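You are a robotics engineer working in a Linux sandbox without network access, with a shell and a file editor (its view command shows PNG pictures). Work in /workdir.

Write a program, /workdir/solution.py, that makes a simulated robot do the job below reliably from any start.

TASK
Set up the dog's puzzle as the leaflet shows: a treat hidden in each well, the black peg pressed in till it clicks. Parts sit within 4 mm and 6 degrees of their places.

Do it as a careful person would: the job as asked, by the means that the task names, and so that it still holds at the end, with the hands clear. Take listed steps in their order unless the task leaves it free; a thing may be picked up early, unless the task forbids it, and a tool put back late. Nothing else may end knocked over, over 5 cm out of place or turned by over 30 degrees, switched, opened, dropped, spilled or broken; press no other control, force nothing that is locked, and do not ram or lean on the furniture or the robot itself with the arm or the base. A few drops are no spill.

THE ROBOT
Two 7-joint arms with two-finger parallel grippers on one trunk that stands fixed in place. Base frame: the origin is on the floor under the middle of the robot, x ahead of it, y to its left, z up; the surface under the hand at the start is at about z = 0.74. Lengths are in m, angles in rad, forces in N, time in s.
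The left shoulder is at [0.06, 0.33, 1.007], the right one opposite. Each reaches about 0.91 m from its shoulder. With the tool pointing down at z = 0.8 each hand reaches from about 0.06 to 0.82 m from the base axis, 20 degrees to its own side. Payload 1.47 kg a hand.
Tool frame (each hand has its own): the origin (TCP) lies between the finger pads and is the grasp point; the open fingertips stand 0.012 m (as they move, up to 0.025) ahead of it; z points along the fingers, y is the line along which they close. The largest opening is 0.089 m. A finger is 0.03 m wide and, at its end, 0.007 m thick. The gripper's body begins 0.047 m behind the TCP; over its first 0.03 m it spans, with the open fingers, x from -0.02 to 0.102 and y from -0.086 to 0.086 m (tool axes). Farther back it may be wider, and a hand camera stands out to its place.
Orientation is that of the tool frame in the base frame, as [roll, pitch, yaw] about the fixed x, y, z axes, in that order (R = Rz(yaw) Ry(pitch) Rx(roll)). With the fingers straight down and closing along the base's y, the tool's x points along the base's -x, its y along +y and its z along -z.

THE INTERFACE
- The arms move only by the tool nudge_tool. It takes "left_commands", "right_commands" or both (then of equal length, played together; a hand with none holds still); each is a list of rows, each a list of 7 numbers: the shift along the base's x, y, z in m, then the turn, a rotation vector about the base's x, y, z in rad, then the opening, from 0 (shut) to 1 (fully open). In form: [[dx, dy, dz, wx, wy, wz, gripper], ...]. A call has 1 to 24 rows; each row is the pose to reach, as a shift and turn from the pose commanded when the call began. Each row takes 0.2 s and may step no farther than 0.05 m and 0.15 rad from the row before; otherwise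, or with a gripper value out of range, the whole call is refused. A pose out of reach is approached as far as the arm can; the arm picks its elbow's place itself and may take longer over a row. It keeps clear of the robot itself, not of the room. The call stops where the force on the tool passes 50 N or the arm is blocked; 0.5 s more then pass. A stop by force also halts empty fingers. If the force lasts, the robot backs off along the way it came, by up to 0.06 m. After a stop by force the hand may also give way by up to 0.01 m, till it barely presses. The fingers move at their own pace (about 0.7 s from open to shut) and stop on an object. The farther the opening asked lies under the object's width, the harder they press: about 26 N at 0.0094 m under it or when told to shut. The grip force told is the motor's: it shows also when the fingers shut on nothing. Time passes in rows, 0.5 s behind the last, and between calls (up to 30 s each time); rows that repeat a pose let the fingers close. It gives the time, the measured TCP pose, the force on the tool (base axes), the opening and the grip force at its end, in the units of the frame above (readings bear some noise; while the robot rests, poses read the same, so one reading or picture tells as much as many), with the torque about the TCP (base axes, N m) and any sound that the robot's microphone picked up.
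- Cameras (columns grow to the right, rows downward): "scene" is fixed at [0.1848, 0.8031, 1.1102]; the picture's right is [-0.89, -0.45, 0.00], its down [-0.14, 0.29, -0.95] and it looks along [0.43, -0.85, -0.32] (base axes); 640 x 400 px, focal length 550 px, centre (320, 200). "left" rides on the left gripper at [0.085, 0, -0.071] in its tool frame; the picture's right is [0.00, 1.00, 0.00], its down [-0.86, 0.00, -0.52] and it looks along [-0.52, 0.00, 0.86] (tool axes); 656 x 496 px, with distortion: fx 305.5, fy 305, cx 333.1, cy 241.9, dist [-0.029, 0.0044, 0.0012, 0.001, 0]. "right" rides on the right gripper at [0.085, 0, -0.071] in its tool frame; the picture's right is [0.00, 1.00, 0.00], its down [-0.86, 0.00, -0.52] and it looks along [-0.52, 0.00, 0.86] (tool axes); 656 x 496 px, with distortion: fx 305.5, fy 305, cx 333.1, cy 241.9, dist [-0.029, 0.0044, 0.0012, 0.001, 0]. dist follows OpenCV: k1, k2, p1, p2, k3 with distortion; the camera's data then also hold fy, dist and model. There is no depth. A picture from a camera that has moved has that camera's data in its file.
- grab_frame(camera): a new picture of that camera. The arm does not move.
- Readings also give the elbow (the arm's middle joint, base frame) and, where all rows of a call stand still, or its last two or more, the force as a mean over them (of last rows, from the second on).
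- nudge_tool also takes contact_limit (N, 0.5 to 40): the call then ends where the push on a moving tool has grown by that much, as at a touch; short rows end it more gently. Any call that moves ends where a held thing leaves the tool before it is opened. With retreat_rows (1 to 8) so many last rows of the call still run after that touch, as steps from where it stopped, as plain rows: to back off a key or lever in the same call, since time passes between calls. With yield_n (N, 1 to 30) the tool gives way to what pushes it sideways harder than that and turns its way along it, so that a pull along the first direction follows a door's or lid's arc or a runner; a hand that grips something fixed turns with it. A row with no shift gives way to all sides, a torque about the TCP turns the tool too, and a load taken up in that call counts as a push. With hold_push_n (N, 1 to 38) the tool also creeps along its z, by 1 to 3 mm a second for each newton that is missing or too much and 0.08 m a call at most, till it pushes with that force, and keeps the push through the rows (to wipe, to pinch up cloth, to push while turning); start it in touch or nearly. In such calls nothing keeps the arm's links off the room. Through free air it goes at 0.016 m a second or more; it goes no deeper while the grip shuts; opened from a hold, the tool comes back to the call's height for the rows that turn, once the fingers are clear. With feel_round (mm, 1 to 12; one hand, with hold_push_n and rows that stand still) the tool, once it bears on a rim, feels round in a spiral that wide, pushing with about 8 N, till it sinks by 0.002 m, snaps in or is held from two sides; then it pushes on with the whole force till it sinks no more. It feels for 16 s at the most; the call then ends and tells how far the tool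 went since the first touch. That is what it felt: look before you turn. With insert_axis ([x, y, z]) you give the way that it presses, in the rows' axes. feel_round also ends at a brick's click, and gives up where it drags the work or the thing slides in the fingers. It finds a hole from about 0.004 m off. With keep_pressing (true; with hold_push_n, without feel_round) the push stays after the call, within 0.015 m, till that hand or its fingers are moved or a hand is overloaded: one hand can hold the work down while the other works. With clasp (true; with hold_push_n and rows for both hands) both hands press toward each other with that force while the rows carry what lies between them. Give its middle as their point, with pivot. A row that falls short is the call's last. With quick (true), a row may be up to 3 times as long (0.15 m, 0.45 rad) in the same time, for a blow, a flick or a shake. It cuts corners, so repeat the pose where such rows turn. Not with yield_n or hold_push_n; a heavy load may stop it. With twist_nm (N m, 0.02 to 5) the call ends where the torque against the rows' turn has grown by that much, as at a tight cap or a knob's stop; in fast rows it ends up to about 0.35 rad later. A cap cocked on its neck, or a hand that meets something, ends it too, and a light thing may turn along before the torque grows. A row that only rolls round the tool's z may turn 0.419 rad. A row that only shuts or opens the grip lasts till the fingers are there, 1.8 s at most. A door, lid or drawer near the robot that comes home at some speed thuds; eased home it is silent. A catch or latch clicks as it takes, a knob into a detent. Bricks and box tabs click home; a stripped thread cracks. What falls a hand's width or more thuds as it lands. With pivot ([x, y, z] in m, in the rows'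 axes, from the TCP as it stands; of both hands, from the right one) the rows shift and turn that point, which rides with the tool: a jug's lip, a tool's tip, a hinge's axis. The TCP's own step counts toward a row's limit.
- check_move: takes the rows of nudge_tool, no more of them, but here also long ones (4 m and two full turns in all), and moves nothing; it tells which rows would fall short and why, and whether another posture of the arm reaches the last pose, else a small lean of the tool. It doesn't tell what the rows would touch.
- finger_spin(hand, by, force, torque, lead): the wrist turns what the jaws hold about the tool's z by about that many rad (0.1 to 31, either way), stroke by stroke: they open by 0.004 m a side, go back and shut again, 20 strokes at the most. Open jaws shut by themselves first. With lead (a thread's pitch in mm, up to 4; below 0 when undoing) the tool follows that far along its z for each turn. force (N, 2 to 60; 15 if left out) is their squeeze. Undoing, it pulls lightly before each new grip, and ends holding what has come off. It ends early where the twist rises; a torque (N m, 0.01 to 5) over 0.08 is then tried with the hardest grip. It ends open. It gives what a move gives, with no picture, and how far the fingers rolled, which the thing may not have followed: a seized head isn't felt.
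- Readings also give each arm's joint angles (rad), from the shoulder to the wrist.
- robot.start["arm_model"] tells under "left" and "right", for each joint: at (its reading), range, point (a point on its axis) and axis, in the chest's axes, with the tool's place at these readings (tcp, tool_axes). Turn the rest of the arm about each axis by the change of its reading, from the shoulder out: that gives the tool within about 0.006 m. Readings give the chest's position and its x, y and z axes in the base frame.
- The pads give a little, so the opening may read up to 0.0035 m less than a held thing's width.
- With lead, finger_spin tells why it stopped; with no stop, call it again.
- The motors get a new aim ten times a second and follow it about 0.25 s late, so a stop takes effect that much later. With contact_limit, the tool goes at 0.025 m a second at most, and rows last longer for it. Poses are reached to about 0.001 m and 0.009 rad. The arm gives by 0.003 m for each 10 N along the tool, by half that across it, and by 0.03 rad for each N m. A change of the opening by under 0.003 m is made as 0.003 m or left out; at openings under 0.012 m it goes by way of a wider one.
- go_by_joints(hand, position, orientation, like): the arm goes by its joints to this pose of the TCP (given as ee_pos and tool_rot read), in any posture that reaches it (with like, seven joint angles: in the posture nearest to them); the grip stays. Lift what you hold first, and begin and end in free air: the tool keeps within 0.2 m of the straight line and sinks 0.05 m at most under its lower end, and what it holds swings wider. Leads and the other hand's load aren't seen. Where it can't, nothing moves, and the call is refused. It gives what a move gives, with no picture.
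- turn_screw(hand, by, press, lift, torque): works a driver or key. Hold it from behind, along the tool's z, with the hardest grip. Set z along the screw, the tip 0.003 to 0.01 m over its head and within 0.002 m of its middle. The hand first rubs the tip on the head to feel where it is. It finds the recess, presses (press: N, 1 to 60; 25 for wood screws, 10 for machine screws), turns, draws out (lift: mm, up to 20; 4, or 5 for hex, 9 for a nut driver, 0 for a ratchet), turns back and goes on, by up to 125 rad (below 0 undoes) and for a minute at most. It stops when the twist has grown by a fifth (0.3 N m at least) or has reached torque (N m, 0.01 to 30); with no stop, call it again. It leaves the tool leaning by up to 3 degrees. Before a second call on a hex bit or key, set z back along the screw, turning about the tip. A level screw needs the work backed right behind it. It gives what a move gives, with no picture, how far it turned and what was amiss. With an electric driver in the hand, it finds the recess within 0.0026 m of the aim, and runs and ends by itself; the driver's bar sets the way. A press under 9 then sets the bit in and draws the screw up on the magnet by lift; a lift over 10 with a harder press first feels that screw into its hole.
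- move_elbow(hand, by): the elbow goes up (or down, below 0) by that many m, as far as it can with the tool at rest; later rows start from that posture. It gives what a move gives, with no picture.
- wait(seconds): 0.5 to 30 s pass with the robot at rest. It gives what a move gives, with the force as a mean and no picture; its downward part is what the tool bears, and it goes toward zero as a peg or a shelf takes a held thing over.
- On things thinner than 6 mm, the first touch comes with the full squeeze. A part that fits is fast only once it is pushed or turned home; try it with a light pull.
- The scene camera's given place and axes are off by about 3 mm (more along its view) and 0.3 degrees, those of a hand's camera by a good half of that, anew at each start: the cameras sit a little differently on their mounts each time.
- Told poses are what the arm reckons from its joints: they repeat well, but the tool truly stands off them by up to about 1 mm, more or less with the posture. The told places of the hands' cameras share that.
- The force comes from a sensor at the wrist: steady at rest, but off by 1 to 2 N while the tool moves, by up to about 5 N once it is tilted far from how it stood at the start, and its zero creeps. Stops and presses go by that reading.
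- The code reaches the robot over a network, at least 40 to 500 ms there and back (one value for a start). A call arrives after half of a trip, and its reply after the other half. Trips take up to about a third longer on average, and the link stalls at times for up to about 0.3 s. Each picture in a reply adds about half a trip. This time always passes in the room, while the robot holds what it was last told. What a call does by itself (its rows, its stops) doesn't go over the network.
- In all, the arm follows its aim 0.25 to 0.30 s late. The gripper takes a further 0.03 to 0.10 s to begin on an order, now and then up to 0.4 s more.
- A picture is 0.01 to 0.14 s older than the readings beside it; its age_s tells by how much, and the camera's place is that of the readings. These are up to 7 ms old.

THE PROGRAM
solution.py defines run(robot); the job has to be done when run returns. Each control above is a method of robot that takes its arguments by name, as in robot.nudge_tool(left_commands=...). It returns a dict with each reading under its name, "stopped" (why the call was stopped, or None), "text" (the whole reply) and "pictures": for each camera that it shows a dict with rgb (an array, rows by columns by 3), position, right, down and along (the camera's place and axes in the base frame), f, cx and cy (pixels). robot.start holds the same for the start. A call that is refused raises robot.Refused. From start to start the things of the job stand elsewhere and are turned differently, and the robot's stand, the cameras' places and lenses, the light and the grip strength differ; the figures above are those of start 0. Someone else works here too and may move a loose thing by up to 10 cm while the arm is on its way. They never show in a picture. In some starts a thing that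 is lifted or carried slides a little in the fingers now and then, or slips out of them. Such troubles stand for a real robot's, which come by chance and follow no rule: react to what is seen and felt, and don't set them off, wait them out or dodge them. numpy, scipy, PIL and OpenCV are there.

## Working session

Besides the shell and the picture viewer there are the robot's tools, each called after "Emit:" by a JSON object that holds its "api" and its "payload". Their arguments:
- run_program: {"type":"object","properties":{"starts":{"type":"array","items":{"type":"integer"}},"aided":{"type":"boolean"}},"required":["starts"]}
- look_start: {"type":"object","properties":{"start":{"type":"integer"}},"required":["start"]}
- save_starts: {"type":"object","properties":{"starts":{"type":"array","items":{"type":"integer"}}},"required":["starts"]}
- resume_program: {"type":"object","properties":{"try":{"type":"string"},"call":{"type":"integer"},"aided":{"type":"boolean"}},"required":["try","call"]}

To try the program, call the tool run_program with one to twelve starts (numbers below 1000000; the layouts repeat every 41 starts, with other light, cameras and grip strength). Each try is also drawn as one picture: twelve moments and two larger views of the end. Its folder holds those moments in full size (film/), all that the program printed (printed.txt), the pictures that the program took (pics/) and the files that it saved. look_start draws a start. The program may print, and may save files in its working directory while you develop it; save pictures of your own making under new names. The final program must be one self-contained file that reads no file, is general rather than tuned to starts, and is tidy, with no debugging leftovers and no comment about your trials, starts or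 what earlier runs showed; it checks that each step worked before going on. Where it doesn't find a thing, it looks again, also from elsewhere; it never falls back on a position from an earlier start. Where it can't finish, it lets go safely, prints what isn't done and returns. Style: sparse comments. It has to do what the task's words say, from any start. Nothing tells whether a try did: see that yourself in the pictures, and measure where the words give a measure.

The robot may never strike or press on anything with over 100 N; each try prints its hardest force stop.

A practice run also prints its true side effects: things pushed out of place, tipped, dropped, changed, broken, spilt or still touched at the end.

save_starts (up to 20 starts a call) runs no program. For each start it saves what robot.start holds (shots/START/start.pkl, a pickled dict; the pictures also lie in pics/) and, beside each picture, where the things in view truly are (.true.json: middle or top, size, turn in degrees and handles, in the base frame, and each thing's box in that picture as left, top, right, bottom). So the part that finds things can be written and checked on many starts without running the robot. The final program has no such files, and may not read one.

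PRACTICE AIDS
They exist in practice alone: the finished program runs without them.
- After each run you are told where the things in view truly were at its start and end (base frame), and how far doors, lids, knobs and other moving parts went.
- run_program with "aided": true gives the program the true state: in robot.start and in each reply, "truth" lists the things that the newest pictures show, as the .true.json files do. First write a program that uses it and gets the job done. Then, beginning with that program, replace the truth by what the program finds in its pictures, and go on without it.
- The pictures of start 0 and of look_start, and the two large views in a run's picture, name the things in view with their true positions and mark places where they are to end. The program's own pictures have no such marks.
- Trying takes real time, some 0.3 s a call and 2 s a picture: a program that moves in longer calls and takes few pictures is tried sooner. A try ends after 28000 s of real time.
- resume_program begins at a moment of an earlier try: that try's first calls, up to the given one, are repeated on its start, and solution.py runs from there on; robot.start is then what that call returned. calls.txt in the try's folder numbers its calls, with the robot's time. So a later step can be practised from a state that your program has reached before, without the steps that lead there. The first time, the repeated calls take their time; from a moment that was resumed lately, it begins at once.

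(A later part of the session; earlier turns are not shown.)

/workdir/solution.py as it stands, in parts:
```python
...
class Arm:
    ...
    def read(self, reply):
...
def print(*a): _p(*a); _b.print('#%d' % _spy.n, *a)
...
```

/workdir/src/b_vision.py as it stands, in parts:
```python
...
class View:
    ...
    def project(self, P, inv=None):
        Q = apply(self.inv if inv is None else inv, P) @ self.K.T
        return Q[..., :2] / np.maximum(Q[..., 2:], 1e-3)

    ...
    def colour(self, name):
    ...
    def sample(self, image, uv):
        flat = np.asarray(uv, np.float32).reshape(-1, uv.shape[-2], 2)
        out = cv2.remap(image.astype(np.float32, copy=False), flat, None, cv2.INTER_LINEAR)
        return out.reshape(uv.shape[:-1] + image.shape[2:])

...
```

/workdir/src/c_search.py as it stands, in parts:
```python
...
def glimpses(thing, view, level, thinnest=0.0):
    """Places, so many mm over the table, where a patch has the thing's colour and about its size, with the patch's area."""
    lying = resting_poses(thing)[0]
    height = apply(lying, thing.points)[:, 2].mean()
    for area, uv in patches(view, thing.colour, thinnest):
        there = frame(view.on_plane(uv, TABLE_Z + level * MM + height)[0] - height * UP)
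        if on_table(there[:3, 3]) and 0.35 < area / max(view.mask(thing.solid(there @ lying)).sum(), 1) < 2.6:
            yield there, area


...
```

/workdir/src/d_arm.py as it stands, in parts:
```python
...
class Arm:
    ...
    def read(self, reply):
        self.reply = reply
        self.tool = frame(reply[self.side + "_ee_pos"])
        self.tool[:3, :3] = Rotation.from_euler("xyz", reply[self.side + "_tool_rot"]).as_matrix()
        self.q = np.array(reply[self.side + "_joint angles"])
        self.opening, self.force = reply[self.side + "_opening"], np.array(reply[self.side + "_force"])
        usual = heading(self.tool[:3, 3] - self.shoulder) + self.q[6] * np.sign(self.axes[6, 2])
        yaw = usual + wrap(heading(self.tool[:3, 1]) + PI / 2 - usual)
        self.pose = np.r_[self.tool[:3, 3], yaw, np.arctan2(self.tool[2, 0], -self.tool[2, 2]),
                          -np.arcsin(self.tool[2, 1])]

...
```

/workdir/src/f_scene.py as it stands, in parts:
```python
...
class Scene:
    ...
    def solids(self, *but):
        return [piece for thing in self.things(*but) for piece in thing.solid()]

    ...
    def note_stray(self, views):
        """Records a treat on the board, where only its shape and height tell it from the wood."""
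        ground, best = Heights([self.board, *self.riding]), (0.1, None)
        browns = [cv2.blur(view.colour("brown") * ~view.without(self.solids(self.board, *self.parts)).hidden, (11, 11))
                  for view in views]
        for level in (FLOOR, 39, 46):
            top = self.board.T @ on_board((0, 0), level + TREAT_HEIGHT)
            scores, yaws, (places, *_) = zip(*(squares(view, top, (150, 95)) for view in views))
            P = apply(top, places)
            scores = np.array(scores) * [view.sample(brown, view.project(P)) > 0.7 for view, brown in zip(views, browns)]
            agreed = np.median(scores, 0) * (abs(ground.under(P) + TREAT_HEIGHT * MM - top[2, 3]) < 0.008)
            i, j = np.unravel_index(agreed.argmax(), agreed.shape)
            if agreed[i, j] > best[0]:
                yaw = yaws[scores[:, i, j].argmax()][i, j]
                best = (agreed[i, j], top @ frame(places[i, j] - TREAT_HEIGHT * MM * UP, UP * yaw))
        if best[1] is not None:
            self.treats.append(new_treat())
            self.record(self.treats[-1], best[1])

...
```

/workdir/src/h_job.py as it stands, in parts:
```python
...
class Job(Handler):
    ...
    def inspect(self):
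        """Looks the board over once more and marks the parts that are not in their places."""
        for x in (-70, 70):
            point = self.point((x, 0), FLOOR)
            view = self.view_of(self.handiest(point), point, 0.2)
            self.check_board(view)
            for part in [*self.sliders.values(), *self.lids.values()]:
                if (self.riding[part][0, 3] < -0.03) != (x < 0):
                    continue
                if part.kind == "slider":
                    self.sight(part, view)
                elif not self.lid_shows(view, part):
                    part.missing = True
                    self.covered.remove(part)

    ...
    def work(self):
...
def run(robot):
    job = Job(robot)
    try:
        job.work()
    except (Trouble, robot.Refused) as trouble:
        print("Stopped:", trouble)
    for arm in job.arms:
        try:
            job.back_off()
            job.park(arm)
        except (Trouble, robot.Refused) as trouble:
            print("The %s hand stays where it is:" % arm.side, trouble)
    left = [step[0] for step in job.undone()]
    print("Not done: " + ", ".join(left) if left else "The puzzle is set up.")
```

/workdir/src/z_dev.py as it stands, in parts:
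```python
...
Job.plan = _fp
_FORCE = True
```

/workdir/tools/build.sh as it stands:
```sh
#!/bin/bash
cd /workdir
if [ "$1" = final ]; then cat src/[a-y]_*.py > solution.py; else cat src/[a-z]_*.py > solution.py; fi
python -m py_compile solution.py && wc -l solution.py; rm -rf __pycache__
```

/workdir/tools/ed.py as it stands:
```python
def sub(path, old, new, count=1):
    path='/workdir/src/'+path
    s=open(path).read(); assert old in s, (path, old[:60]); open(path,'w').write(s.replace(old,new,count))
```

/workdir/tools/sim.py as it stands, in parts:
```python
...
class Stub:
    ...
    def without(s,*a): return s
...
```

View /workdir/runs/022_start50/film.png

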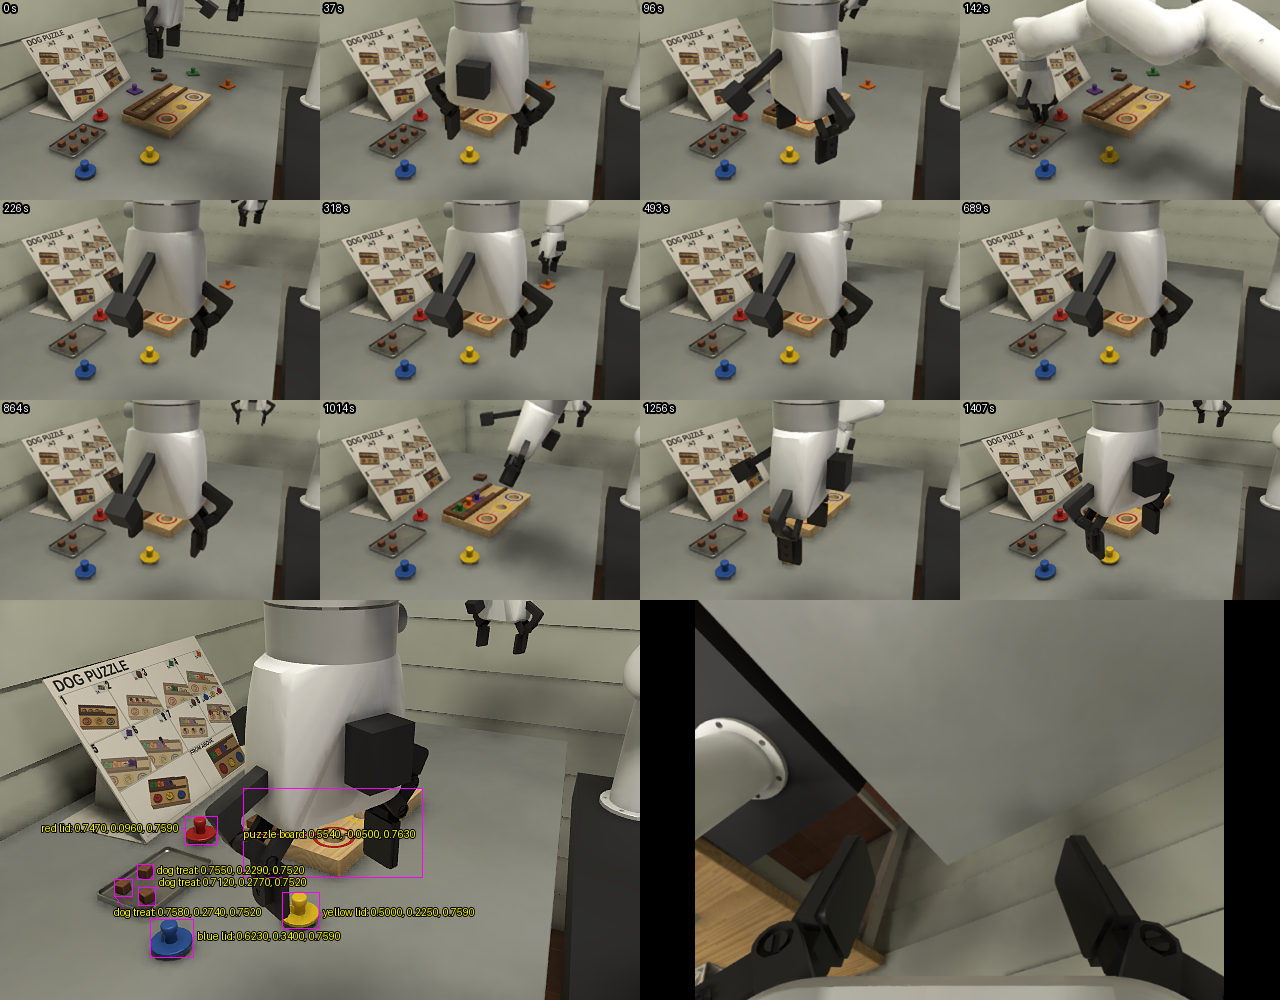

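```bash
cd /workdir; for d in 022_start51 022_start53 022_start54; do echo == $d; grep -B9 "slipped out" runs/$d/log.txt | grep -v "track_board\|LOOK" | cut -c1-230 | sed 's/  */ /g' | awk 'BEGIN{RS="--\n"} !/DEV DROP/{print}'; done
```

```text
== 022_start51
 sight True [0.66] peg [ 741.3 -442.05 749.11] yaw 95.0 lean 82.5 | err [ 0.3 -0.05 -0.89] yaw -6.0 tilt 82
#160 t346 r take<bring [ 739.5 -417.3 793.1] F [0.1, -0.1, 0.4] op 38.4/0 [ 0.52 1.13 -0.75 1.23 -0.09 0.95 1.68]
#161 t348 r take<bring {'contact_limit': 4} [ 739.5 -416.2 771.2] F [0.2, -0.2, 0.3] op 38.4/0 [ 0.52 1.17 -0.74 1.22 -0.09 0.93 1.7 ]
#162 t349 r grip<take [ 739.4 -416.3 771.1] F [0.1, -0.2, 0.4] op 24.1/28 [ 0.52 1.17 -0.74 1.22 -0.09 0.93 1.7 ]
#163 t352 r bring<lock {'contact_limit': 8} [ 739.4 -416.5 801.1] F [0.0, -0.2, 0.0] op 24.1/28 [ 0.53 1.11 -0.75 1.23 -0.1 0.96 1.67]
 sight_load (0.86) grip [-8.22 0.08 17.63] axis [-0.64 -0. -0.76] peg [ 741.5 -441.07 780.08] yaw 95.0 lean 82.6 | err [-0.5 0.93 -0.92] yaw -7.0 tilt 82
#165 t354 r hover<set_down [ 720.2 -393. 877.4] F [-0.1, -0.2, 0.3] op 0.0/20 {'stopped': 'stopped in row 5 (right hand): the held thing left the tool'} [ 0.6 0.78 -0.72 1.53 -0.14 0.81 1.42]
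#166 t355 r grip<hover [ 720.2 -393.1 877.5] F [0.1, -0.3, 0.4] op 0.0/21 [ 0.6 0.78 -0.72 1.53 -0.14 0.82 1.42]
Trying again: the peg slipped out of the fingers

== 022_start53
#220 t439 l take<bring [740.9 175.9 826.7] F [-0.2, -0.8, 0.3] op 29.6/0 
 sight True [0.93] treat [740.16 176.7 751.7 ] yaw 13.0 lean 0.0 | err [ 0.16 -0.3 -0.3 ] yaw -77.0 tilt 0
#222 t440 l take<bring [739.9 176.2 798. ] F [-0.1, -0.5, -0.1] op 29.6/0 
#223 t442 l take<bring {'contact_limit': 4} [741.1 176.5 776.9] F [-0.4, -1.4, 0.9] op 29.6/0 
#224 t444 l grip<take [740. 176.2 776.2] F [0.0, -0.6, 0.3] op 16.1/12 
#225 t446 l bring<fill {'contact_limit': 8} [740. 176.2 806. ] F [0.0, -0.9, -0.3] op 16.1/12 
#226 t451 l hover<set_down [ 408. -209.9 832.6] F [0.2, -0.8, -0.4] op 12.7/0 {'stopped': 'stopped in row 21 (left hand): the held thing left the tool'} [ 0.83 0.74 0.24 1.4 -0.18 1.03 1.11]
#227 t452 l grip<hover [ 408.1 -209.7 832.6] F [0.1, -0.7, -0.1] op 12.7/0 
Trying again: the treat slipped out of the fingers

== 022_start54
 sight True [0.62] peg [ 453.84 -301.29 749.8 ] yaw 123.5 lean 85.7 | err [ 1.84 -1.29 -0.2 ] yaw -136.0 tilt 83
#300 t630 r take<bring [ 439.1 -276.6 792.2] F [-0.4, -0.4, 0.1] op 37.9/0 [-0.17 0.24 0.69 2.52 -1.31 1.05 2.63]
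#301 t632 r take<bring {'contact_limit': 4} [ 440.1 -276.8 770.4] F [-0.7, -0.5, 0.1] op 37.9/0 [-0.14 0.33 0.66 2.5 -1.38 1.07 2.7 ]
#302 t633 r grip<take [ 440. -276.9 770.4] F [-0.4, -0.5, 0.1] op 23.7/27 [-0.15 0.33 0.66 2.51 -1.39 1.07 2.7 ]
#303 t636 r bring<lock {'contact_limit': 8} [ 439.3 -276.7 800.5] F [-0.6, -0.4, -0.1] op 23.7/28 [-0.17 0.2 0.69 2.54 -1.29 1.03 2.6 ]
 sight_load (0.89) grip [-9.01 -0.39 19.39] axis [-0.61 -0.01 -0.79] peg [ 453.33 -300.18 779.43] yaw 123.5 lean 85.7 | err [ 0.33 -0.18 -1.57] yaw -137.0 tilt 83
#305 t638 r hover<set_down [ 486.8 -248.3 880.3] F [-0.5, -0.2, 0.4] op 0.0/23 {'stopped': 'stopped in row 6 (right hand): the held thing left the tool', 'heard': 'thud'} [-0.23 0.04 0.62 2.31 -0.66 0.93 2.04]
#306 t639 r grip<hover [ 486.9 -248.3 880.3] F [0.0, -0.4, 0.6] op 0.0/23 [-0.23 0.04 0.62 2.32 -0.66 0.93 2.05]
Trying again: the peg slipped out of the fingers
```

```bash
cd /workdir; tools/build.sh final; awk 'length>120{print FILENAME":"FNR": "length}' src/[a-y]_*.py; python -m pyflakes solution.py 2>&1 | head; python - <<'E'
import ast,re,collections
s=open('solution.py').read(); t=ast.parse(s)
names=set()
for n in ast.walk(t):
    if isinstance(n,(ast.FunctionDef,ast.ClassDef)): names.add(n.name)
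    if isinstance(n,ast.Name) and isinstance(n.ctx,ast.Store): names.add(n.id)
    if isinstance(n,ast.Attribute) and isinstance(n.ctx,ast.Store): names.add(n.attr)
    if isinstance(n,ast.arg): names.add(n.arg)
print([n for n in names if len(re.findall(r'\b'+n+r'\b',s))<2])
for f in ast.walk(t):
    if isinstance(f,ast.FunctionDef):
        used={n.id for n in ast.walk(f) if isinstance(n,ast.Name) and isinstance(n.ctx,ast.Load)}
        st={n.id for n in ast.walk(f) if isinstance(n,ast.Name) and isinstance(n.ctx,ast.Store)}|{a.arg for a in f.args.args}
        u=st-used-{'_','self'}
        if u: print(f.name,u)
loads=collections.Counter(n.attr for n in ast.walk(t) if isinstance(n,ast.Attribute) and isinstance(n.ctx,ast.Load))
print({n.attr for n in ast.walk(t) if isinstance(n,ast.Attribute) and isinstance(n.ctx,ast.Store) and not loads[n.attr]})
E
grep -n "#" solution.py | grep -v "^[0-9]*:# -----"
```

```text
1746 solution.py
src/c_search.py:116: 124
src/f_scene.py:136: 121
python3.13: No module named pyflakes
['run']
{'force'}
138:# Outlines of the board: colour, whether it lies inside (1) or outside (-1), and pieces.
149:# Hue and its half range in degrees, least and most saturation.
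247:            if name == "black":         # against the board, only its lack of colour tells it from shadow
259:                if name == "orange":        # gloss pales it, but it stays redder than wood
617:CROSSING = range(2, 20)     # a path's poses between its rise and its descent
793:# Per kind, in mm: the grip point's height on the thing, its width there, the opening to come with,
794:# and the height on the thing that the fingers must stay above.
796:RIM_GRIPS = {"slider": (3.5, 56, 74, -99), "lid": (9.5, 52, 70, -99)}      # for when it lies on its knob
797:BY_SHAFT, BY_ENDS = (12, 13, 26, -99), (26, 52, 66, -99)                    # for a peg that is hemmed in
798:GENTLE = 0.0125     # the opening to ask for on a treat, which is brittle
833:    for roll in (0,) if thing.kind == "slider" else (0, -0.14, 0.14, -0.26, 0.26):      # about its axis, for reach
896:# The sliders end a little deeper than their wells' middles, which leaves the peg room.
899:# A treat is let go where the fingers stay clear of the board and of the channel's lips.
925:# How far a thing may shift and turn in the fingers, along and about the tool's axes.
951:        self.riding = {}        # what lies on the board, with its pose there
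1091:            if thing.kind == "peg":     # its shadow may pass for its outline
1121:        looks = Thing("peg", "peg", "dark") if thing.kind == "peg" else thing     # it mirrors the wood's colour
1155:        # After a setback, other ways than the cheapest get their turn.
1212:        steep = 3 * (thing.kind == "peg")       # seen from above, its head hides its shaft
1265:        # Let go at a slant, a tipped part falls back on its foot; failing that, it is laid where there is room.
1270:                    thing.T = frame(spot_at - MM * UP) @ resting(thing, turn)       # a little low, for a margin
1403:            if self.unaccounted():      # let go right over a well and seen nowhere else
1409:# How far over its place, in mm, a thing is just clear of the board.
```

```bash
cd /workdir/tools; python - <<'E'
from ed import sub
sub('c_search.py','''    """Places, so many mm over the table, where a patch has the thing's colour and about its size, with the patch's area."""''',
'''    """Places, so many mm over the table, where a patch has the thing's colour and size, with its area."""''')
sub('f_scene.py','''        browns = [cv2.blur(view.colour("brown") * ~view.without(self.solids(self.board, *self.parts)).hidden, (11, 11))
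                  for view in views]
''','''        others = self.solids(self.board, *self.parts)
        browns = [cv2.blur(view.colour("brown") * ~view.without(others).hidden, (11, 11)) for view in views]
''')
sub('f_scene.py','''            scores = np.array(scores) * [view.sample(brown, view.project(P)) > 0.7 for view, brown in zip(views, browns)]
''','''            scores = np.array(scores) * [v.sample(brown, v.project(P)) > 0.7 for v, brown in zip(views, browns)]
''')
sub('d_arm.py','''        self.opening, self.force = reply[self.side + "_opening"], np.array(reply[self.side + "_force"])
''','''        self.opening = reply[self.side + "_opening"]
''')
sub('h_job.py','''                    self.covered.remove(part)''','''                    self.covered.discard(part)''')
sub('h_job.py','''        job.work()
    except (Trouble, robot.Refused) as trouble:''','''        job.work()
    except Exception as trouble:''')
E
timeout 570 python sim.py "range(120,134)"
```

```text
120 tL2.4 tL1.7 tL1.7 tL1.4 sR0.6 sR0.6 sR1.5 pL6.4 pL5.6 pR4.6 tL2.3 tL0.9 tL0.8 tL0.4 lL1.7 lL1.4 lL1.0 B[(51, 'slider'), (82, '')] n206 cpu54  
121 tL3.1 tL1.6 tL1.6 tL1.4 sR0.7 sR0.7 sR0.9 sR3.2 pR4.5 tL2.0 tL1.6 tL0.6 tL0.4 tL0.7 lL2.0 lL2.2 lL1.0 lL2.0 lL2.0 B[(74, ''), (81, '')] n215 cpu54  
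122 tL2.1 tL1.1 tL0.8 tL1.6 sR0.9 sR0.8 sR0.6 sR0.7 sR0.5 pR9.3 pR6.2 pR9.3 pR6.8 pR4.5 tL2.8 tL1.2 tL0.8 tL0.4 lL2.8 lL1.8 lL0.6 B[(27, ''), (36, '')] n222 cpu69  
123 tL2.3 tL2.0 tL1.7 sR1.8 sR0.8 sR0.4 sR0.8 pR6.0 tL1.5 tL0.9 tL1.0 lL1.2 lL0.6 lL0.5 lL3.4 B[(33, 'slider'), (59, '')] n201 cpu49  
124 tL1.9 tL2.3 tL2.4 tL2.2 sR2.5 sR2.2 sR0.6 sR1.6 pR5.7 pR6.2 pR4.2 pR4.1 tL2.1 tL0.8 tL1.0 lL0.8 lL0.3 lL1.0 B[(38, 'slider'), (78, '')] n214 cpu56  
125 tL1.7 tL1.3 tL1.4 tL1.7 sR0.8 sR1.0 sR0.7 pR8.5 pR5.2 pR3.6 tL2.3 tL0.6 tL0.9 lL2.2 lL2.4 lL2.2 lL3.3 B[(76, ''), (76, '')] n206 cpu58  
126 tL1.7 tL1.8 tL1.3 tL1.2 sR0.6 sR0.7 sR0.4 sR0.7 pR4.3 pR4.1 tL0.8 tL0.9 tL0.6 lL0.6 lL0.8 lL3.4 lL3.1 B[(94, ''), (100, '')] n209 cpu53  
127 tL2.0 tL1.4 tL1.9 sR1.7 sR1.9 sR0.8 sR0.6 pR9.4 pR5.8 pR5.2 pR5.0 tL1.0 tL1.0 tL0.9 lL2.2 lL1.1 lL0.7 lL0.8 B[(45, 'lid'), (72, '')] n219 cpu56  
128 tL1.8 tL1.3 tL0.8 tL1.7 sR0.8 sR0.7 sR0.8 sR2.0 pR5.6 tL2.2 tL0.7 tL0.4 tL0.9 lL2.0 lL6.7 lL7.3 lL0.9 lL0.6 B[(70, ''), (70, '')] n207 cpu50  
129 tL2.9 tL2.6 tL1.7 tL1.7 sR0.8 sR0.6 sR0.7 sR2.6 pR6.2 pR6.0 pR5.1 pR5.4 tL1.5 tL0.8 tL0.4 tL0.9 lL4.0 lL3.3 lL1.0 lL1.9 B[(57, 'slider'), (101, '')] n223 cpu44  
130 tL1.8 tL1.2 tL0.8 tL1.7 tL1.3 sR0.5 sR2.4 sR1.0 sR0.7 pR3.6 tL2.0 tL0.7 tL0.7 lL6.0 lL2.2 lL1.7 lL0.8 B[(30, ''), (30, '')] n208 cpu32  
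131 tL1.9 tL1.5 tL1.7 tL1.2 tL1.8 tL1.3 sR1.1 sR0.9 sR0.4 sR0.9 pXX pR6.6 pXX pR7.9 pR4.6 tL1.2 tL1.2 tL1.5 lL1.1 lL2.4 lL2.1 lL1.7 B[(31, ''), (54, '')] n225 cpu88  
132 tL2.0 tL1.8 tL1.5 tL1.0 sR0.8 sR0.7 sR0.5 sR0.8 pR6.6 pR5.5 pR3.7 tL0.7 tL0.9 tL0.7 lL2.0 lL1.8 lL1.5 lL0.8 B[(46, 'lid'), (80, '')] n213 cpu42  
133 tL1.7 tL1.0 tL1.5 sR1.0 sR0.9 sR0.6 sR2.3 pR4.1 tL2.1 tL1.7 tL0.8 tL0.7 tL0.4 lL2.0 lL1.3 lL3.0 lL2.7 B[(100, 'slider'), (89, 'slider')] n205 cpu31  
```

```bash
cd /workdir; sed -i 's/^_FORCE = True/_FORCE = False/; s/^_DROP = (.*/_DROP = None/' src/z_dev.py; tools/build.sh final; rm -rf old/src7; cp -r src old/src7; cp solution.py old/solution_v7.py; grep -c "_spy\|truth" solution.py
```

```text
1746 solution.py
0
```

Emit:
{"api": "run_program", "payload": {"starts": [20,21,22,23,24,25,26,27,28,29]}}

```text
start 20: the program ran to its end; ended at 626 s after 284 calls; force stops 0; side effects: none; picture: runs/023_start20/film.png
truly, at the start (base frame, m): puzzle board middle [0.598, -0.054, 0.763], turned -97.0 degrees; dog treat middle [0.761, 0.287, 0.752], turned -129.0 degrees; dog treat middle [0.743, 0.246, 0.752], turned -122.0 degrees; dog treat middle [0.725, 0.205, 0.752], turned -115.0 degrees; dog treat middle [0.804, 0.269, 0.752], turned -108.0 degrees; dog treat middle [0.785, 0.227, 0.752], turned -101.0 degrees; dog treat middle [0.767, 0.186, 0.752], turned -94.0 degrees; blue lid middle [0.507, 0.181, 0.759], turned 121.0 degrees; red lid middle [0.607, 0.285, 0.759], turned -42.0 degrees; yellow lid middle [0.517, 0.398, 0.759], turned 143.0 degrees; orange slider middle [0.727, -0.502, 0.757], turned -19.0 degrees; purple slider middle [0.487, -0.394, 0.757], turned -54.0 degrees; green slider middle [0.637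, -0.431, 0.757], turned -53.0 degrees; locking peg middle [0.748, -0.276, 0.75], turned -74.0 degrees; cup lid middle [0.597, 0.807, 0.747], turned -90.0 degrees
truly, at the end (base frame, m): puzzle board middle [0.599, -0.053, 0.763], turned -97.0 degrees; dog treat middle [0.761, 0.287, 0.752], turned -129.0 degrees; dog treat middle [0.657, 0.051, 0.755], turned -94.0 degrees; dog treat middle [0.649, -0.053, 0.755], turned -115.0 degrees; dog treat middle [0.804, 0.269, 0.752], turned -108.0 degrees; dog treat middle [0.785, 0.227, 0.752], turned -101.0 degrees; dog treat middle [0.649, 0.006, 0.755], turned -90.0 degrees; blue lid middle [0.507, 0.181, 0.759], turned 121.0 degrees; red lid middle [0.607, 0.285, 0.759], turned -42.0 degrees; yellow lid middle [0.517, 0.398, 0.759], turned 143.0 degrees; orange slider middle [0.651, 0.002, 0.789], turned 83.0 degrees; purple slider middle [0.645, -0.047, 0.789], turned -97.0 degrees; green slider middle [0.658, 0.052, 0.789], turned -97.0 degrees; locking peg middle [0.646, -0.082, 0.786], turned 17.0 degrees
Trying again: the orange slider slipped out of the fingers
Trying again: the peg is not in its hole
Trying again: there is no way to bring the peg
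Trying again: there is no way to bring the peg
Trying again: there is no way to bring the peg
Trying again: there is no way to bring the peg
Trying again: the peg slipped out of the fingers
Trying again: there is no way to bring the peg
Trying again: there is no way to bring the peg
Stopped: too many setbacks
Not done: peg, treats in the ringed wells, blue lid, yellow lid, red lid

start 21: the program ran to its end; ended at 599 s after 265 calls; force stops 0; side effects: none; picture: runs/023_start21/film.png
truly, at the start (base frame, m): puzzle board middle [0.503, -0.055, 0.763], turned -51.0 degrees; dog treat middle [0.728, 0.266, 0.752], turned -81.0 degrees; dog treat middle [0.746, 0.225, 0.752], turned -74.0 degrees; dog treat middle [0.764, 0.184, 0.752], turned -67.0 degrees; dog treat middle [0.77, 0.285, 0.752], turned -60.0 degrees; dog treat middle [0.788, 0.244, 0.752], turned -53.0 degrees; dog treat middle [0.806, 0.202, 0.752], turned -46.0 degrees; blue lid middle [0.494, 0.185, 0.759], turned -127.0 degrees; red lid middle [0.643, 0.297, 0.759], turned -3.0 degrees; yellow lid middle [0.646, 0.408, 0.759], turned -74.0 degrees; orange slider middle [0.739, -0.104, 0.757], turned -29.0 degrees; purple slider middle [0.652, -0.52, 0.757], turned 165.0 degrees; green slider middle [0.55, -0.497, 0.757], turned 120.0 degrees; locking peg middle [0.54, -0.372, 0.75], turned 17.0 degrees; cup lid middle [0.597, 0.807, 0.747], turned -90.0 degrees
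truly, at the end (base frame, m): puzzle board middle [0.502, -0.055, 0.763], turned -51.0 degrees; blue lid middle [0.523, -0.161, 0.784], turned -148.0 degrees; red lid middle [0.403, -0.013, 0.784], turned -50.0 degrees; yellow lid middle [0.463, -0.087, 0.784], turned -139.0 degrees; orange slider middle [0.499, 0.02, 0.789], turned -51.0 degrees; purple slider middle [0.532, -0.019, 0.789], turned 129.0 degrees; green slider middle [0.468, 0.059, 0.789], turned 129.0 degrees; locking peg middle [0.555, -0.048, 0.773], turned -89.0 degrees
The puzzle is set up.

start 22: the program ran to its end; ended at 600 s after 280 calls; force stops 0; side effects: none; picture: runs/023_start22/film.png
truly, at the start (base frame, m): puzzle board middle [0.59, -0.056, 0.763], turned -91.0 degrees; dog treat middle [0.625, 0.264, 0.752], turned -98.0 degrees; dog treat middle [0.631, 0.219, 0.752], turned -91.0 degrees; dog treat middle [0.637, 0.175, 0.752], turned -84.0 degrees; dog treat middle [0.671, 0.27, 0.752], turned -77.0 degrees; dog treat middle [0.676, 0.225, 0.752], turned -70.0 degrees; dog treat middle [0.682, 0.181, 0.752], turned -63.0 degrees; blue lid middle [0.652, 0.383, 0.759], turned -26.0 degrees; red lid middle [0.777, 0.305, 0.759], turned -149.0 degrees; yellow lid middle [0.765, 0.124, 0.759], turned -130.0 degrees; orange slider middle [0.5, -0.281, 0.757], turned -101.0 degrees; purple slider middle [0.622, -0.304, 0.757], turned 87.0 degrees; green slider middle [0.611, -0.444, 0.757], turned 33.0 degrees; locking peg middle [0.698, -0.261, 0.75], turned 55.0 degrees; treat dish middle [0.654, 0.222, 0.746], turned -83.0 degrees; peg block middle [0.721, -0.298, 0.749], turned -105.0 degrees
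truly, at the end (base frame, m): puzzle board middle [0.59, -0.056, 0.763], turned -91.0 degrees; blue lid middle [0.538, -0.15, 0.784], turned -86.0 degrees; red lid middle [0.542, 0.039, 0.784], turned -178.0 degrees; yellow lid middle [0.54, -0.054, 0.784], turned -136.0 degrees; orange slider middle [0.636, 0.003, 0.789], turned -91.0 degrees; purple slider middle [0.635, -0.048, 0.789], turned 89.0 degrees; green slider middle [0.638, 0.054, 0.789], turned 89.0 degrees; locking peg middle [0.634, -0.084, 0.773], turned -7.0 degrees
The puzzle is set up.

start 23: the program ran to its end; ended at 702 s after 306 calls; force stops 0; side effects: none; picture: runs/023_start23/film.png
truly, at the start (base frame, m): puzzle board middle [0.49, -0.1, 0.763], turned -30.0 degrees; dog treat middle [0.657, 0.238, 0.752], turned -98.0 degrees; dog treat middle [0.662, 0.193, 0.752], turned -91.0 degrees; dog treat middle [0.668, 0.148, 0.752], turned -84.0 degrees; dog treat middle [0.703, 0.243, 0.752], turned -77.0 degrees; dog treat middle [0.708, 0.198, 0.752], turned -70.0 degrees; dog treat middle [0.713, 0.154, 0.752], turned -63.0 degrees; blue lid middle [0.719, -0.114, 0.759], turned 52.0 degrees; red lid middle [0.845, 0.206, 0.759], turned 39.0 degrees; yellow lid middle [0.426, 0.175, 0.759], turned 144.0 degrees; orange slider middle [0.799, -0.491, 0.757], turned -36.0 degrees; purple slider middle [0.634, -0.305, 0.757], turned -94.0 degrees; green slider middle [0.517, -0.515, 0.757], turned -103.0 degrees; locking peg middle [0.77, -0.306, 0.75], turned -111.0 degrees; treat dish middle [0.685, 0.196, 0.746], turned -83.0 degrees
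truly, at the end (base frame, m): puzzle board middle [0.489, -0.1, 0.763], turned -30.0 degrees; blue lid middle [0.547, -0.191, 0.784], turned 42.0 degrees; red lid middle [0.381, -0.096, 0.784], turned -36.0 degrees; yellow lid middle [0.463, -0.143, 0.784], turned 114.0 degrees; orange slider middle [0.459, -0.032, 0.789], turned -30.0 degrees; purple slider middle [0.503, -0.057, 0.789], turned -31.0 degrees; green slider middle [0.415, -0.006, 0.789], turned -30.0 degrees; locking peg middle [0.535, -0.075, 0.773], turned -111.0 degrees; peg block middle [0.707, -0.373, 0.749], turned -90.0 degrees
Trying again: the purple slider is not where it was
The puzzle is set up.

start 24: the program ran to its end; ended at 1367 s after 632 calls; force stops 0; side effects: none; picture: runs/023_start24/film.png
truly, at the start (base frame, m): puzzle board middle [0.499, -0.03, 0.763], turned 12.0 degrees; dog treat middle [0.67, 0.311, 0.752], turned -122.0 degrees; dog treat middle [0.656, 0.268, 0.752], turned -115.0 degrees; dog treat middle [0.643, 0.225, 0.752], turned -108.0 degrees; dog treat middle [0.714, 0.297, 0.752], turned -101.0 degrees; dog treat middle [0.7, 0.254, 0.752], turned -94.0 degrees; dog treat middle [0.687, 0.211, 0.752], turned -87.0 degrees; blue lid middle [0.799, 0.284, 0.759], turned -29.0 degrees; red lid middle [0.812, 0.38, 0.759], turned -126.0 degrees; yellow lid middle [0.673, 0.409, 0.759], turned -71.0 degrees; orange slider middle [0.791, -0.398, 0.757], turned -87.0 degrees; purple slider middle [0.746, -0.184, 0.757], turned -41.0 degrees; green slider middle [0.616, -0.317, 0.757], turned 11.0 degrees; locking peg middle [0.633, -0.407, 0.75], turned 6.0 degrees; treat dish middle [0.678, 0.261, 0.746], turned -107.0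 degrees; peg block middle [0.707, -0.273, 0.749], turned -90.0 degrees
truly, at the end (base frame, m): puzzle board middle [0.499, -0.03, 0.763], turned 12.0 degrees; blue lid middle [0.603, -0.059, 0.784], turned -53.0 degrees; red lid middle [0.417, -0.099, 0.784], turned 146.0 degrees; yellow lid middle [0.51, -0.079, 0.784], turned -131.0 degrees; orange slider middle [0.433, 0.002, 0.789], turned 11.0 degrees; purple slider middle [0.482, 0.013, 0.789], turned 11.0 degrees; green slider middle [0.383, -0.008, 0.789], turned 12.0 degrees; locking peg middle [0.517, 0.02, 0.773], turned -93.0 degrees
Trying again: the peg slipped out of the fingers
Trying again: the peg is not in its hole
Trying again: the purple slider was not found
Trying again: the purple slider was not found
Trying again: the purple slider was not found
Trying again: the purple slider was not found
Trying again: the purple slider was not found
Trying again: the purple slider was not found
Trying again: the purple slider was not found
Trying again: the purple slider was not found
Stopped: too many setbacks
Not done: purple slider

start 25: the program ran to its end; ended at 546 s after 286 calls; force stops 0; side effects: none; picture: runs/023_start25/film.png
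truly, at the start (base frame, m): puzzle board middle [0.705, -0.096, 0.763], turned -91.0 degrees; dog treat middle [0.71, 0.282, 0.752], turned -83.0 degrees; dog treat middle [0.727, 0.24, 0.752], turned -76.0 degrees; dog treat middle [0.743, 0.198, 0.752], turned -69.0 degrees; dog treat middle [0.753, 0.299, 0.752], turned -62.0 degrees; dog treat middle [0.769, 0.257, 0.752], turned -55.0 degrees; dog treat middle [0.786, 0.215, 0.752], turned -48.0 degrees; blue lid middle [0.549, -0.02, 0.759], turned -57.0 degrees; red lid middle [0.496, 0.296, 0.759], turned 74.0 degrees; yellow lid middle [0.523, 0.217, 0.759], turned 90.0 degrees; orange slider middle [0.743, -0.525, 0.757], turned 91.0 degrees; purple slider middle [0.477, -0.436, 0.757], turned 70.0 degrees; green slider middle [0.533, -0.279, 0.757], turned 74.0 degrees; locking peg middle [0.573, -0.466, 0.75], turned -120.0 degrees; treat dish middle [0.748, 0.248, 0.746], turned -68.0 degrees
truly, at the end (base frame, m): puzzle board middle [0.705, -0.096, 0.763], turned -91.0 degrees; blue lid middle [0.652, -0.191, 0.784], turned -67.0 degrees; red lid middle [0.657, 0.0, 0.784], turned 49.0 degrees; yellow lid middle [0.655, -0.095, 0.784], turned 45.0 degrees; orange slider middle [0.75, -0.039, 0.789], turned 89.0 degrees; purple slider middle [0.75, -0.089, 0.789], turned 89.0 degrees; green slider middle [0.752, 0.013, 0.789], turned 89.0 degrees; locking peg middle [0.749, -0.125, 0.773], turned -128.0 degrees; peg block middle [0.707, -0.323, 0.749], turned -90.0 degrees
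Trying again: the fingers did not get down to the treat
The puzzle is set up.

start 26: the program ran to its end; ended at 605 s after 300 calls; force stops 0; side effects: none; picture: runs/023_start26/film.png
truly, at the start (base frame, m): puzzle board middle [0.589, -0.044, 0.763], turned 105.0 degrees; dog treat middle [0.706, 0.27, 0.752], turned -111.0 degrees; dog treat middle [0.701, 0.225, 0.752], turned -104.0 degrees; dog treat middle [0.696, 0.18, 0.752], turned -97.0 degrees; dog treat middle [0.751, 0.265, 0.752], turned -90.0 degrees; dog treat middle [0.747, 0.22, 0.752], turned -83.0 degrees; dog treat middle [0.742, 0.175, 0.752], turned -76.0 degrees; blue lid middle [0.484, 0.195, 0.759], turned 77.0 degrees; red lid middle [0.567, 0.222, 0.759], turned -73.0 degrees; yellow lid middle [0.622, 0.358, 0.759], turned 120.0 degrees; orange slider middle [0.595, -0.29, 0.757], turned -31.0 degrees; purple slider middle [0.482, -0.288, 0.757], turned -169.0 degrees; green slider middle [0.779, -0.427, 0.757], turned 71.0 degrees; locking peg middle [0.676, -0.264, 0.75], turned -148.0 degrees; peg block middle [0.707, -0.323, 0.749], turned -90.0 degrees
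truly, at the end (base frame, m): puzzle board middle [0.588, -0.044, 0.763], turned 106.0 degrees; blue lid middle [0.61, 0.061, 0.784], turned 76.0 degrees; red lid middle [0.662, -0.122, 0.784], turned -23.0 degrees; yellow lid middle [0.636, -0.032, 0.784], turned 89.0 degrees; orange slider middle [0.561, -0.113, 0.789], turned -75.0 degrees; purple slider middle [0.546, -0.065, 0.789], turned -74.0 degrees; green slider middle [0.574, -0.163, 0.789], turned 106.0 degrees; locking peg middle [0.537, -0.03, 0.773], turned 130.0 degrees; peg block middle [0.707, -0.323, 0.749], turned -90.0 degrees
Trying again: the treat slipped out of the fingers
Trying again: the fingers did not get down to the treat
The puzzle is set up.

start 27: the program ran to its end; ended at 609 s after 297 calls; force stops 0; side effects: none; picture: runs/023_start27/film.png
truly, at the start (base frame, m): puzzle board middle [0.569, -0.118, 0.763], turned 87.0 degrees; dog treat middle [0.644, 0.242, 0.752], turned -94.0 degrees; dog treat middle [0.652, 0.198, 0.752], turned -87.0 degrees; dog treat middle [0.661, 0.153, 0.752], turned -80.0 degrees; dog treat middle [0.689, 0.251, 0.752], turned -73.0 degrees; dog treat middle [0.698, 0.206, 0.752], turned -66.0 degrees; dog treat middle [0.706, 0.162, 0.752], turned -59.0 degrees; blue lid middle [0.7, 0.38, 0.759], turned 83.0 degrees; red lid middle [0.619, 0.429, 0.759], turned -26.0 degrees; yellow lid middle [0.468, 0.335, 0.759], turned -102.0 degrees; orange slider middle [0.558, -0.334, 0.757], turned 45.0 degrees; purple slider middle [0.73, -0.173, 0.757], turned 77.0 degrees; green slider middle [0.678, -0.47, 0.757], turned 120.0 degrees; locking peg middle [0.722, 0.035, 0.75], turned 100.0 degrees; peg block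 middle [0.707, -0.323, 0.749], turned -90.0 degrees
truly, at the end (base frame, m): puzzle board middle [0.569, -0.118, 0.763], turned 88.0 degrees; blue lid middle [0.622, -0.025, 0.784], turned 54.0 degrees; red lid middle [0.615, -0.216, 0.784], turned -140.0 degrees; yellow lid middle [0.619, -0.12, 0.784], turned -172.0 degrees; orange slider middle [0.521, -0.175, 0.789], turned 87.0 degrees; purple slider middle [0.524, -0.125, 0.789], turned 87.0 degrees; green slider middle [0.52, -0.226, 0.789], turned 88.0 degrees; locking peg middle [0.525, -0.089, 0.773], turned 87.0 degrees; peg block middle [0.707, -0.323, 0.749], turned -90.0 degrees
Trying again: the green slider is not where it was
Trying again: the treat is not where it was
The puzzle is set up.

start 28: the program ran to its end; ended at 582 s after 291 calls; force stops 0; side effects: none; picture: runs/023_start28/film.png
truly, at the start (base frame, m): puzzle board middle [0.526, -0.02, 0.763], turned -173.0 degrees; dog treat middle [0.673, 0.258, 0.752], turned -123.0 degrees; dog treat middle [0.659, 0.216, 0.752], turned -116.0 degrees; dog treat middle [0.645, 0.173, 0.752], turned -109.0 degrees; dog treat middle [0.717, 0.244, 0.752], turned -102.0 degrees; dog treat middle [0.703, 0.201, 0.752], turned -95.0 degrees; dog treat middle [0.689, 0.159, 0.752], turned -88.0 degrees; blue lid middle [0.51, 0.211, 0.759], turned -68.0 degrees; red lid middle [0.828, 0.308, 0.759], turned 43.0 degrees; yellow lid middle [0.69, 0.359, 0.759], turned 97.0 degrees; orange slider middle [0.586, -0.467, 0.757], turned 173.0 degrees; purple slider middle [0.513, -0.335, 0.757], turned -86.0 degrees; green slider middle [0.501, -0.219, 0.757], turned 174.0 degrees; locking peg middle [0.605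, -0.259, 0.75], turned -165.0 degrees; peg block middle [0.707, -0.273, 0.749], turned -90.0 degrees
truly, at the end (base frame, m): puzzle board middle [0.526, -0.02, 0.763], turned -173.0 degrees; blue lid middle [0.426, 0.017, 0.784], turned -95.0 degrees; red lid middle [0.614, 0.042, 0.784], turned 13.0 degrees; yellow lid middle [0.519, 0.03, 0.784], turned 65.0 degrees; orange slider middle [0.592, -0.057, 0.789], turned -173.0 degrees; purple slider middle [0.54, -0.063, 0.789], turned 8.0 degrees; green slider middle [0.641, -0.05, 0.789], turned -173.0 degrees; locking peg middle [0.504, -0.068, 0.773], turned -131.0 degrees
Trying again: the green slider is not where it was
The puzzle is set up.

start 29: the program ran to its end; ended at 674 s after 297 calls; force stops 0; side effects: none; picture: runs/023_start29/film.png
truly, at the start (base frame, m): puzzle board middle [0.542, -0.228, 0.763], turned 93.0 degrees; dog treat middle [0.66, 0.3, 0.752], turned -103.0 degrees; dog treat middle [0.662, 0.255, 0.752], turned -96.0 degrees; dog treat middle [0.663, 0.21, 0.752], turned -89.0 degrees; dog treat middle [0.706, 0.302, 0.752], turned -82.0 degrees; dog treat middle [0.708, 0.257, 0.752], turned -75.0 degrees; dog treat middle [0.709, 0.212, 0.752], turned -68.0 degrees; blue lid middle [0.763, 0.047, 0.759], turned 101.0 degrees; red lid middle [0.521, 0.144, 0.759], turned -51.0 degrees; yellow lid middle [0.651, 0.434, 0.759], turned -81.0 degrees; orange slider middle [0.754, -0.202, 0.757], turned 11.0 degrees; purple slider middle [0.716, -0.51, 0.757], turned -75.0 degrees; green slider middle [0.608, -0.463, 0.757], turned -20.0 degrees; locking peg middle [0.702, -0.03, 0.75], turned 152.0 degrees; treat dish middle [0.685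, 0.256, 0.746], turned -88.0 degrees; peg block middle [0.707, -0.323, 0.749], turned -90.0 degrees
truly, at the end (base frame, m): puzzle board middle [0.542, -0.228, 0.763], turned 93.0 degrees; dog treat middle [0.603, -0.321, 0.755], turned -179.0 degrees; blue lid middle [0.586, -0.13, 0.784], turned 80.0 degrees; red lid middle [0.597, -0.32, 0.784], turned -102.0 degrees; yellow lid middle [0.593, -0.226, 0.784], turned -161.0 degrees; orange slider middle [0.501, -0.29, 0.789], turned 93.0 degrees; purple slider middle [0.498, -0.238, 0.789], turned -87.0 degrees; green slider middle [0.504, -0.34, 0.789], turned 93.0 degrees; locking peg middle [0.496, -0.203, 0.773], turned 138.0 degrees; peg block middle [0.707, -0.323, 0.749], turned -90.0 degrees
Trying again: the treat slipped out of the fingers
The puzzle is set up.
```

View /workdir/runs/023_start20/film.png

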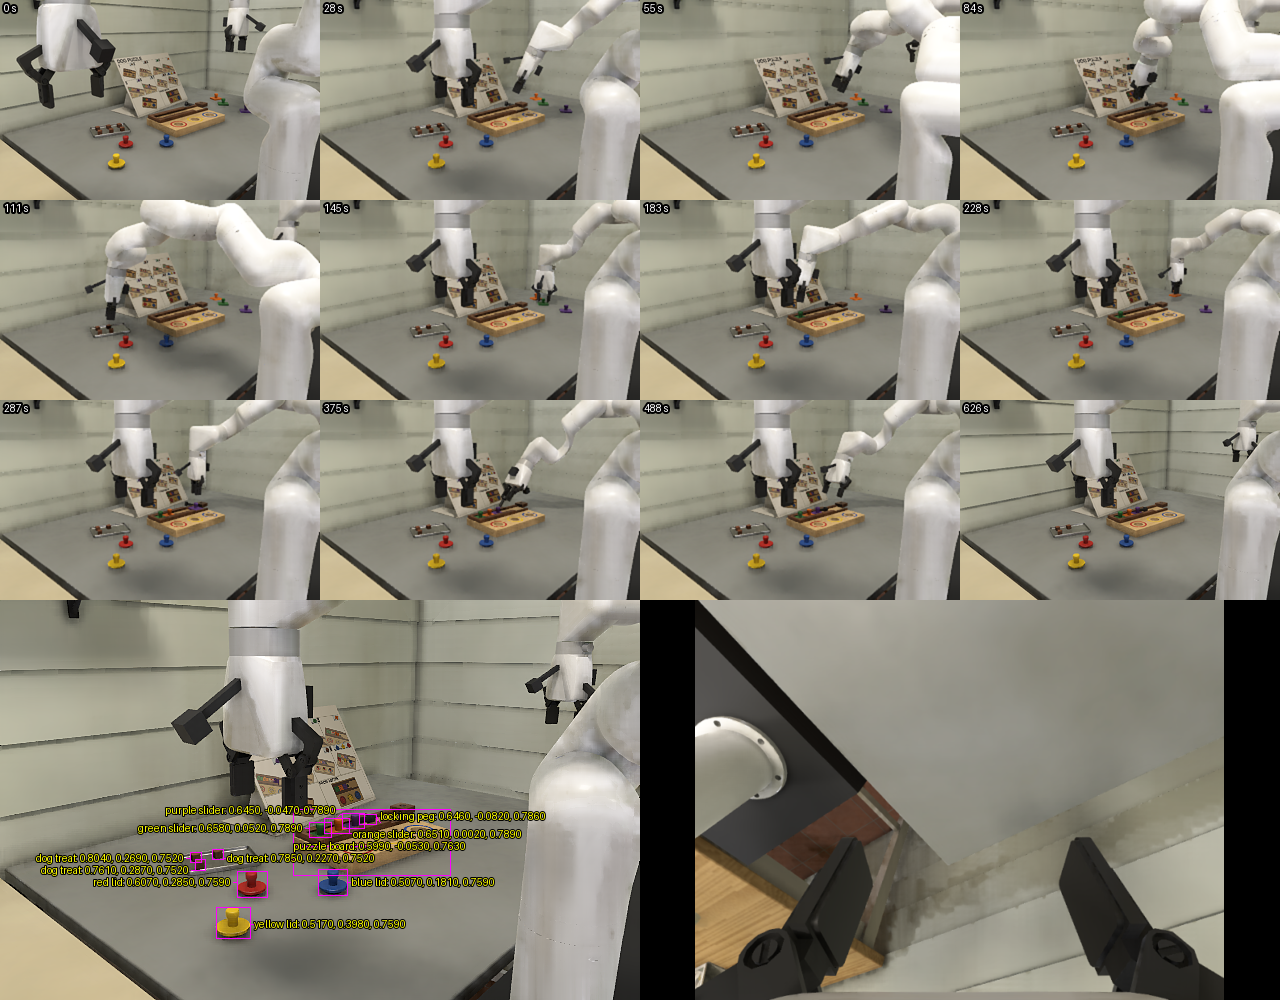

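```bash
cd /workdir/runs/023_start20; ls; ls pics | tr '\n' ' ' | sed 's/[0-9]*_[a-z]*\.json//g'; sed -n 175,290p calls.txt | cut -c1-260
```

```text
calls.txt
film
film.png
pics
printed.txt
solution.py
 000_left.png  000_right.png  000_scene.png  008_right.png  011_right.png  013_right.png  016_right.png  018_right.png  025_left.png  028_left.png  030_left.png  034_left.png  037_left.png  039_left.png  047_left.png  055_left.png  057_left.png  065_left.png  072_left.png  075_left.png  082_left.png  089_left.png  094_right.png  101_right.png  110_right.png  122_right.png  124_right.png  134_right.png  136_right.png  138_right.png  141_right.png  143_right.png  150_right.png  157_right.png  169_right.png  171_right.png  178_right.png  185_right.png  196_right.png  199_right.png  204_right.png  206_right.png  214_right.png  219_right.png  222_right.png  230_right.png  241_right.png  243_right.png  245_right.png  247_right.png  249_right.png  251_right.png  255_right.png  257_right.png  259_right.png  261_right.png  263_right.png  266_right.png  268_right.png  270_right.png  272_right.png  274_right.png  277_right.png  279_right.png  281_right.png  283_right.png  285_right.png  288_right.png  290_right.png  292_right.png  294_right.png  296_right.png  299_right.png  307_right.png  309_right.png  312_right.png  314_right.png  316_right.png  320_right.png  322_right.png  324_right.png  326_right.png  328_right.png 175 336.6 s nudge_tool
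176 341.1 s nudge_tool
177 344.5 s nudge_tool
178 344.6 s grab_frame
179 346.2 s nudge_tool
180 348.2 s nudge_tool
181 349.4 s nudge_tool
182 351.6 s nudge_tool
183 351.6 s grab_frame
184 355.9 s nudge_tool
185 355.9 s grab_frame
186 357.5 s nudge_tool
187 358.8 s nudge_tool
188 359.8 s nudge_tool
189 372.1 s nudge_tool
190 373.1 s nudge_tool
191 374.9 s nudge_tool
192 375.0 s grab_frame
193 376.6 s nudge_tool
194 377.6 s nudge_tool
195 378.9 s nudge_tool
196 379.9 s nudge_tool
197 385.8 s nudge_tool
198 387.8 s nudge_tool
199 389.0 s nudge_tool
200 391.1 s nudge_tool
201 395.6 s nudge_tool
202 395.7 s grab_frame
203 397.3 s nudge_tool
204 397.4 s grab_frame
205 399.2 s nudge_tool
206 399.2 s grab_frame
207 402.3 s nudge_tool
208 402.4 s grab_frame
209 406.1 s nudge_tool
210 406.2 s grab_frame
211 409.9 s nudge_tool
212 409.9 s grab_frame
213 424.2 s nudge_tool
214 425.7 s go_by_joints
215 425.7 s grab_frame
216 427.8 s nudge_tool
217 427.8 s grab_frame
218 433.1 s nudge_tool
219 433.2 s grab_frame
220 437.0 s nudge_tool
221 437.0 s grab_frame
222 440.6 s nudge_tool
223 440.6 s grab_frame
224 457.5 s nudge_tool
225 457.5 s grab_frame
226 459.5 s nudge_tool
227 459.6 s grab_frame
228 464.2 s nudge_tool
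229 464.2 s grab_frame
230 467.9 s nudge_tool
231 468.0 s grab_frame
232 471.6 s nudge_tool
233 471.7 s grab_frame
234 487.9 s nudge_tool
235 487.9 s grab_frame
236 489.9 s nudge_tool
237 489.9 s grab_frame
238 495.3 s nudge_tool
239 495.4 s grab_frame
240 499.1 s nudge_tool
241 499.2 s grab_frame
242 502.9 s nudge_tool
243 502.9 s grab_frame
244 519.9 s nudge_tool
245 519.9 s grab_frame
246 522.3 s nudge_tool
247 522.4 s grab_frame
248 527.0 s nudge_tool
249 527.1 s grab_frame
250 530.9 s nudge_tool
251 530.9 s grab_frame
252 534.5 s nudge_tool
253 534.5 s grab_frame
254 549.6 s nudge_tool
255 549.7 s grab_frame
256 551.4 s nudge_tool
257 553.4 s nudge_tool
258 554.8 s nudge_tool
259 556.0 s nudge_tool
260 557.0 s nudge_tool
261 558.4 s nudge_tool
262 560.5 s nudge_tool
263 560.5 s grab_frame
264 563.1 s nudge_tool
265 563.2 s grab_frame
266 566.9 s nudge_tool
267 569.9 s nudge_tool
268 569.9 s grab_frame
269 573.4 s nudge_tool
270 573.5 s grab_frame
271 577.2 s nudge_tool
272 577.2 s grab_frame
273 595.2 s nudge_tool
274 596.7 s go_by_joints
275 596.8 s grab_frame
276 598.6 s nudge_tool
277 598.7 s grab_frame
278 601.2 s nudge_tool
279 601.3 s grab_frame
280 604.9 s nudge_tool
281 605.0 s grab_frame
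282 608.7 s nudge_tool
283 608.7 s grab_frame
284 625.9 s nudge_tool
```

```bash
cd /workdir/tools; cat > raw.py <<'E'
import sys,cv2,numpy as np,glob
cols=int(sys.argv[1]); zoom=float(sys.argv[2]); size=int(sys.argv[3]); ims=[]
for a in sys.argv[4:]:
    if '_' in a: d='/workdir/runs/'+a; continue
    f=glob.glob(d+'/pics/%03d_*.png'%int(a))[0]; im=cv2.imread(f); h=248/zoom; s=size/(2*h); c=(333,275 if zoom>1 else 248)
    im=cv2.warpAffine(im,np.array([[s,0,size/2-s*c[0]],[0,s,size/2-s*c[1]]]),(size,size),flags=cv2.INTER_CUBIC)
    for col,w in (((0,0,0),3),((255,255,255),1)): cv2.putText(im,d[-7:]+' '+a,(4,16),0,.55,col,w)
    ims.append(im)
ims+=[ims[0]*0]*(-len(ims)%cols)
cv2.imwrite('/workdir/view/a.png',np.vstack([np.hstack(ims[i:i+cols]) for i in range(0,len(ims),cols)]))
E
python raw.py 4 1.8 380 023_start20 214 219 222 230 241 243 247 249 251 299 312 314
```

```text
(no output)
```

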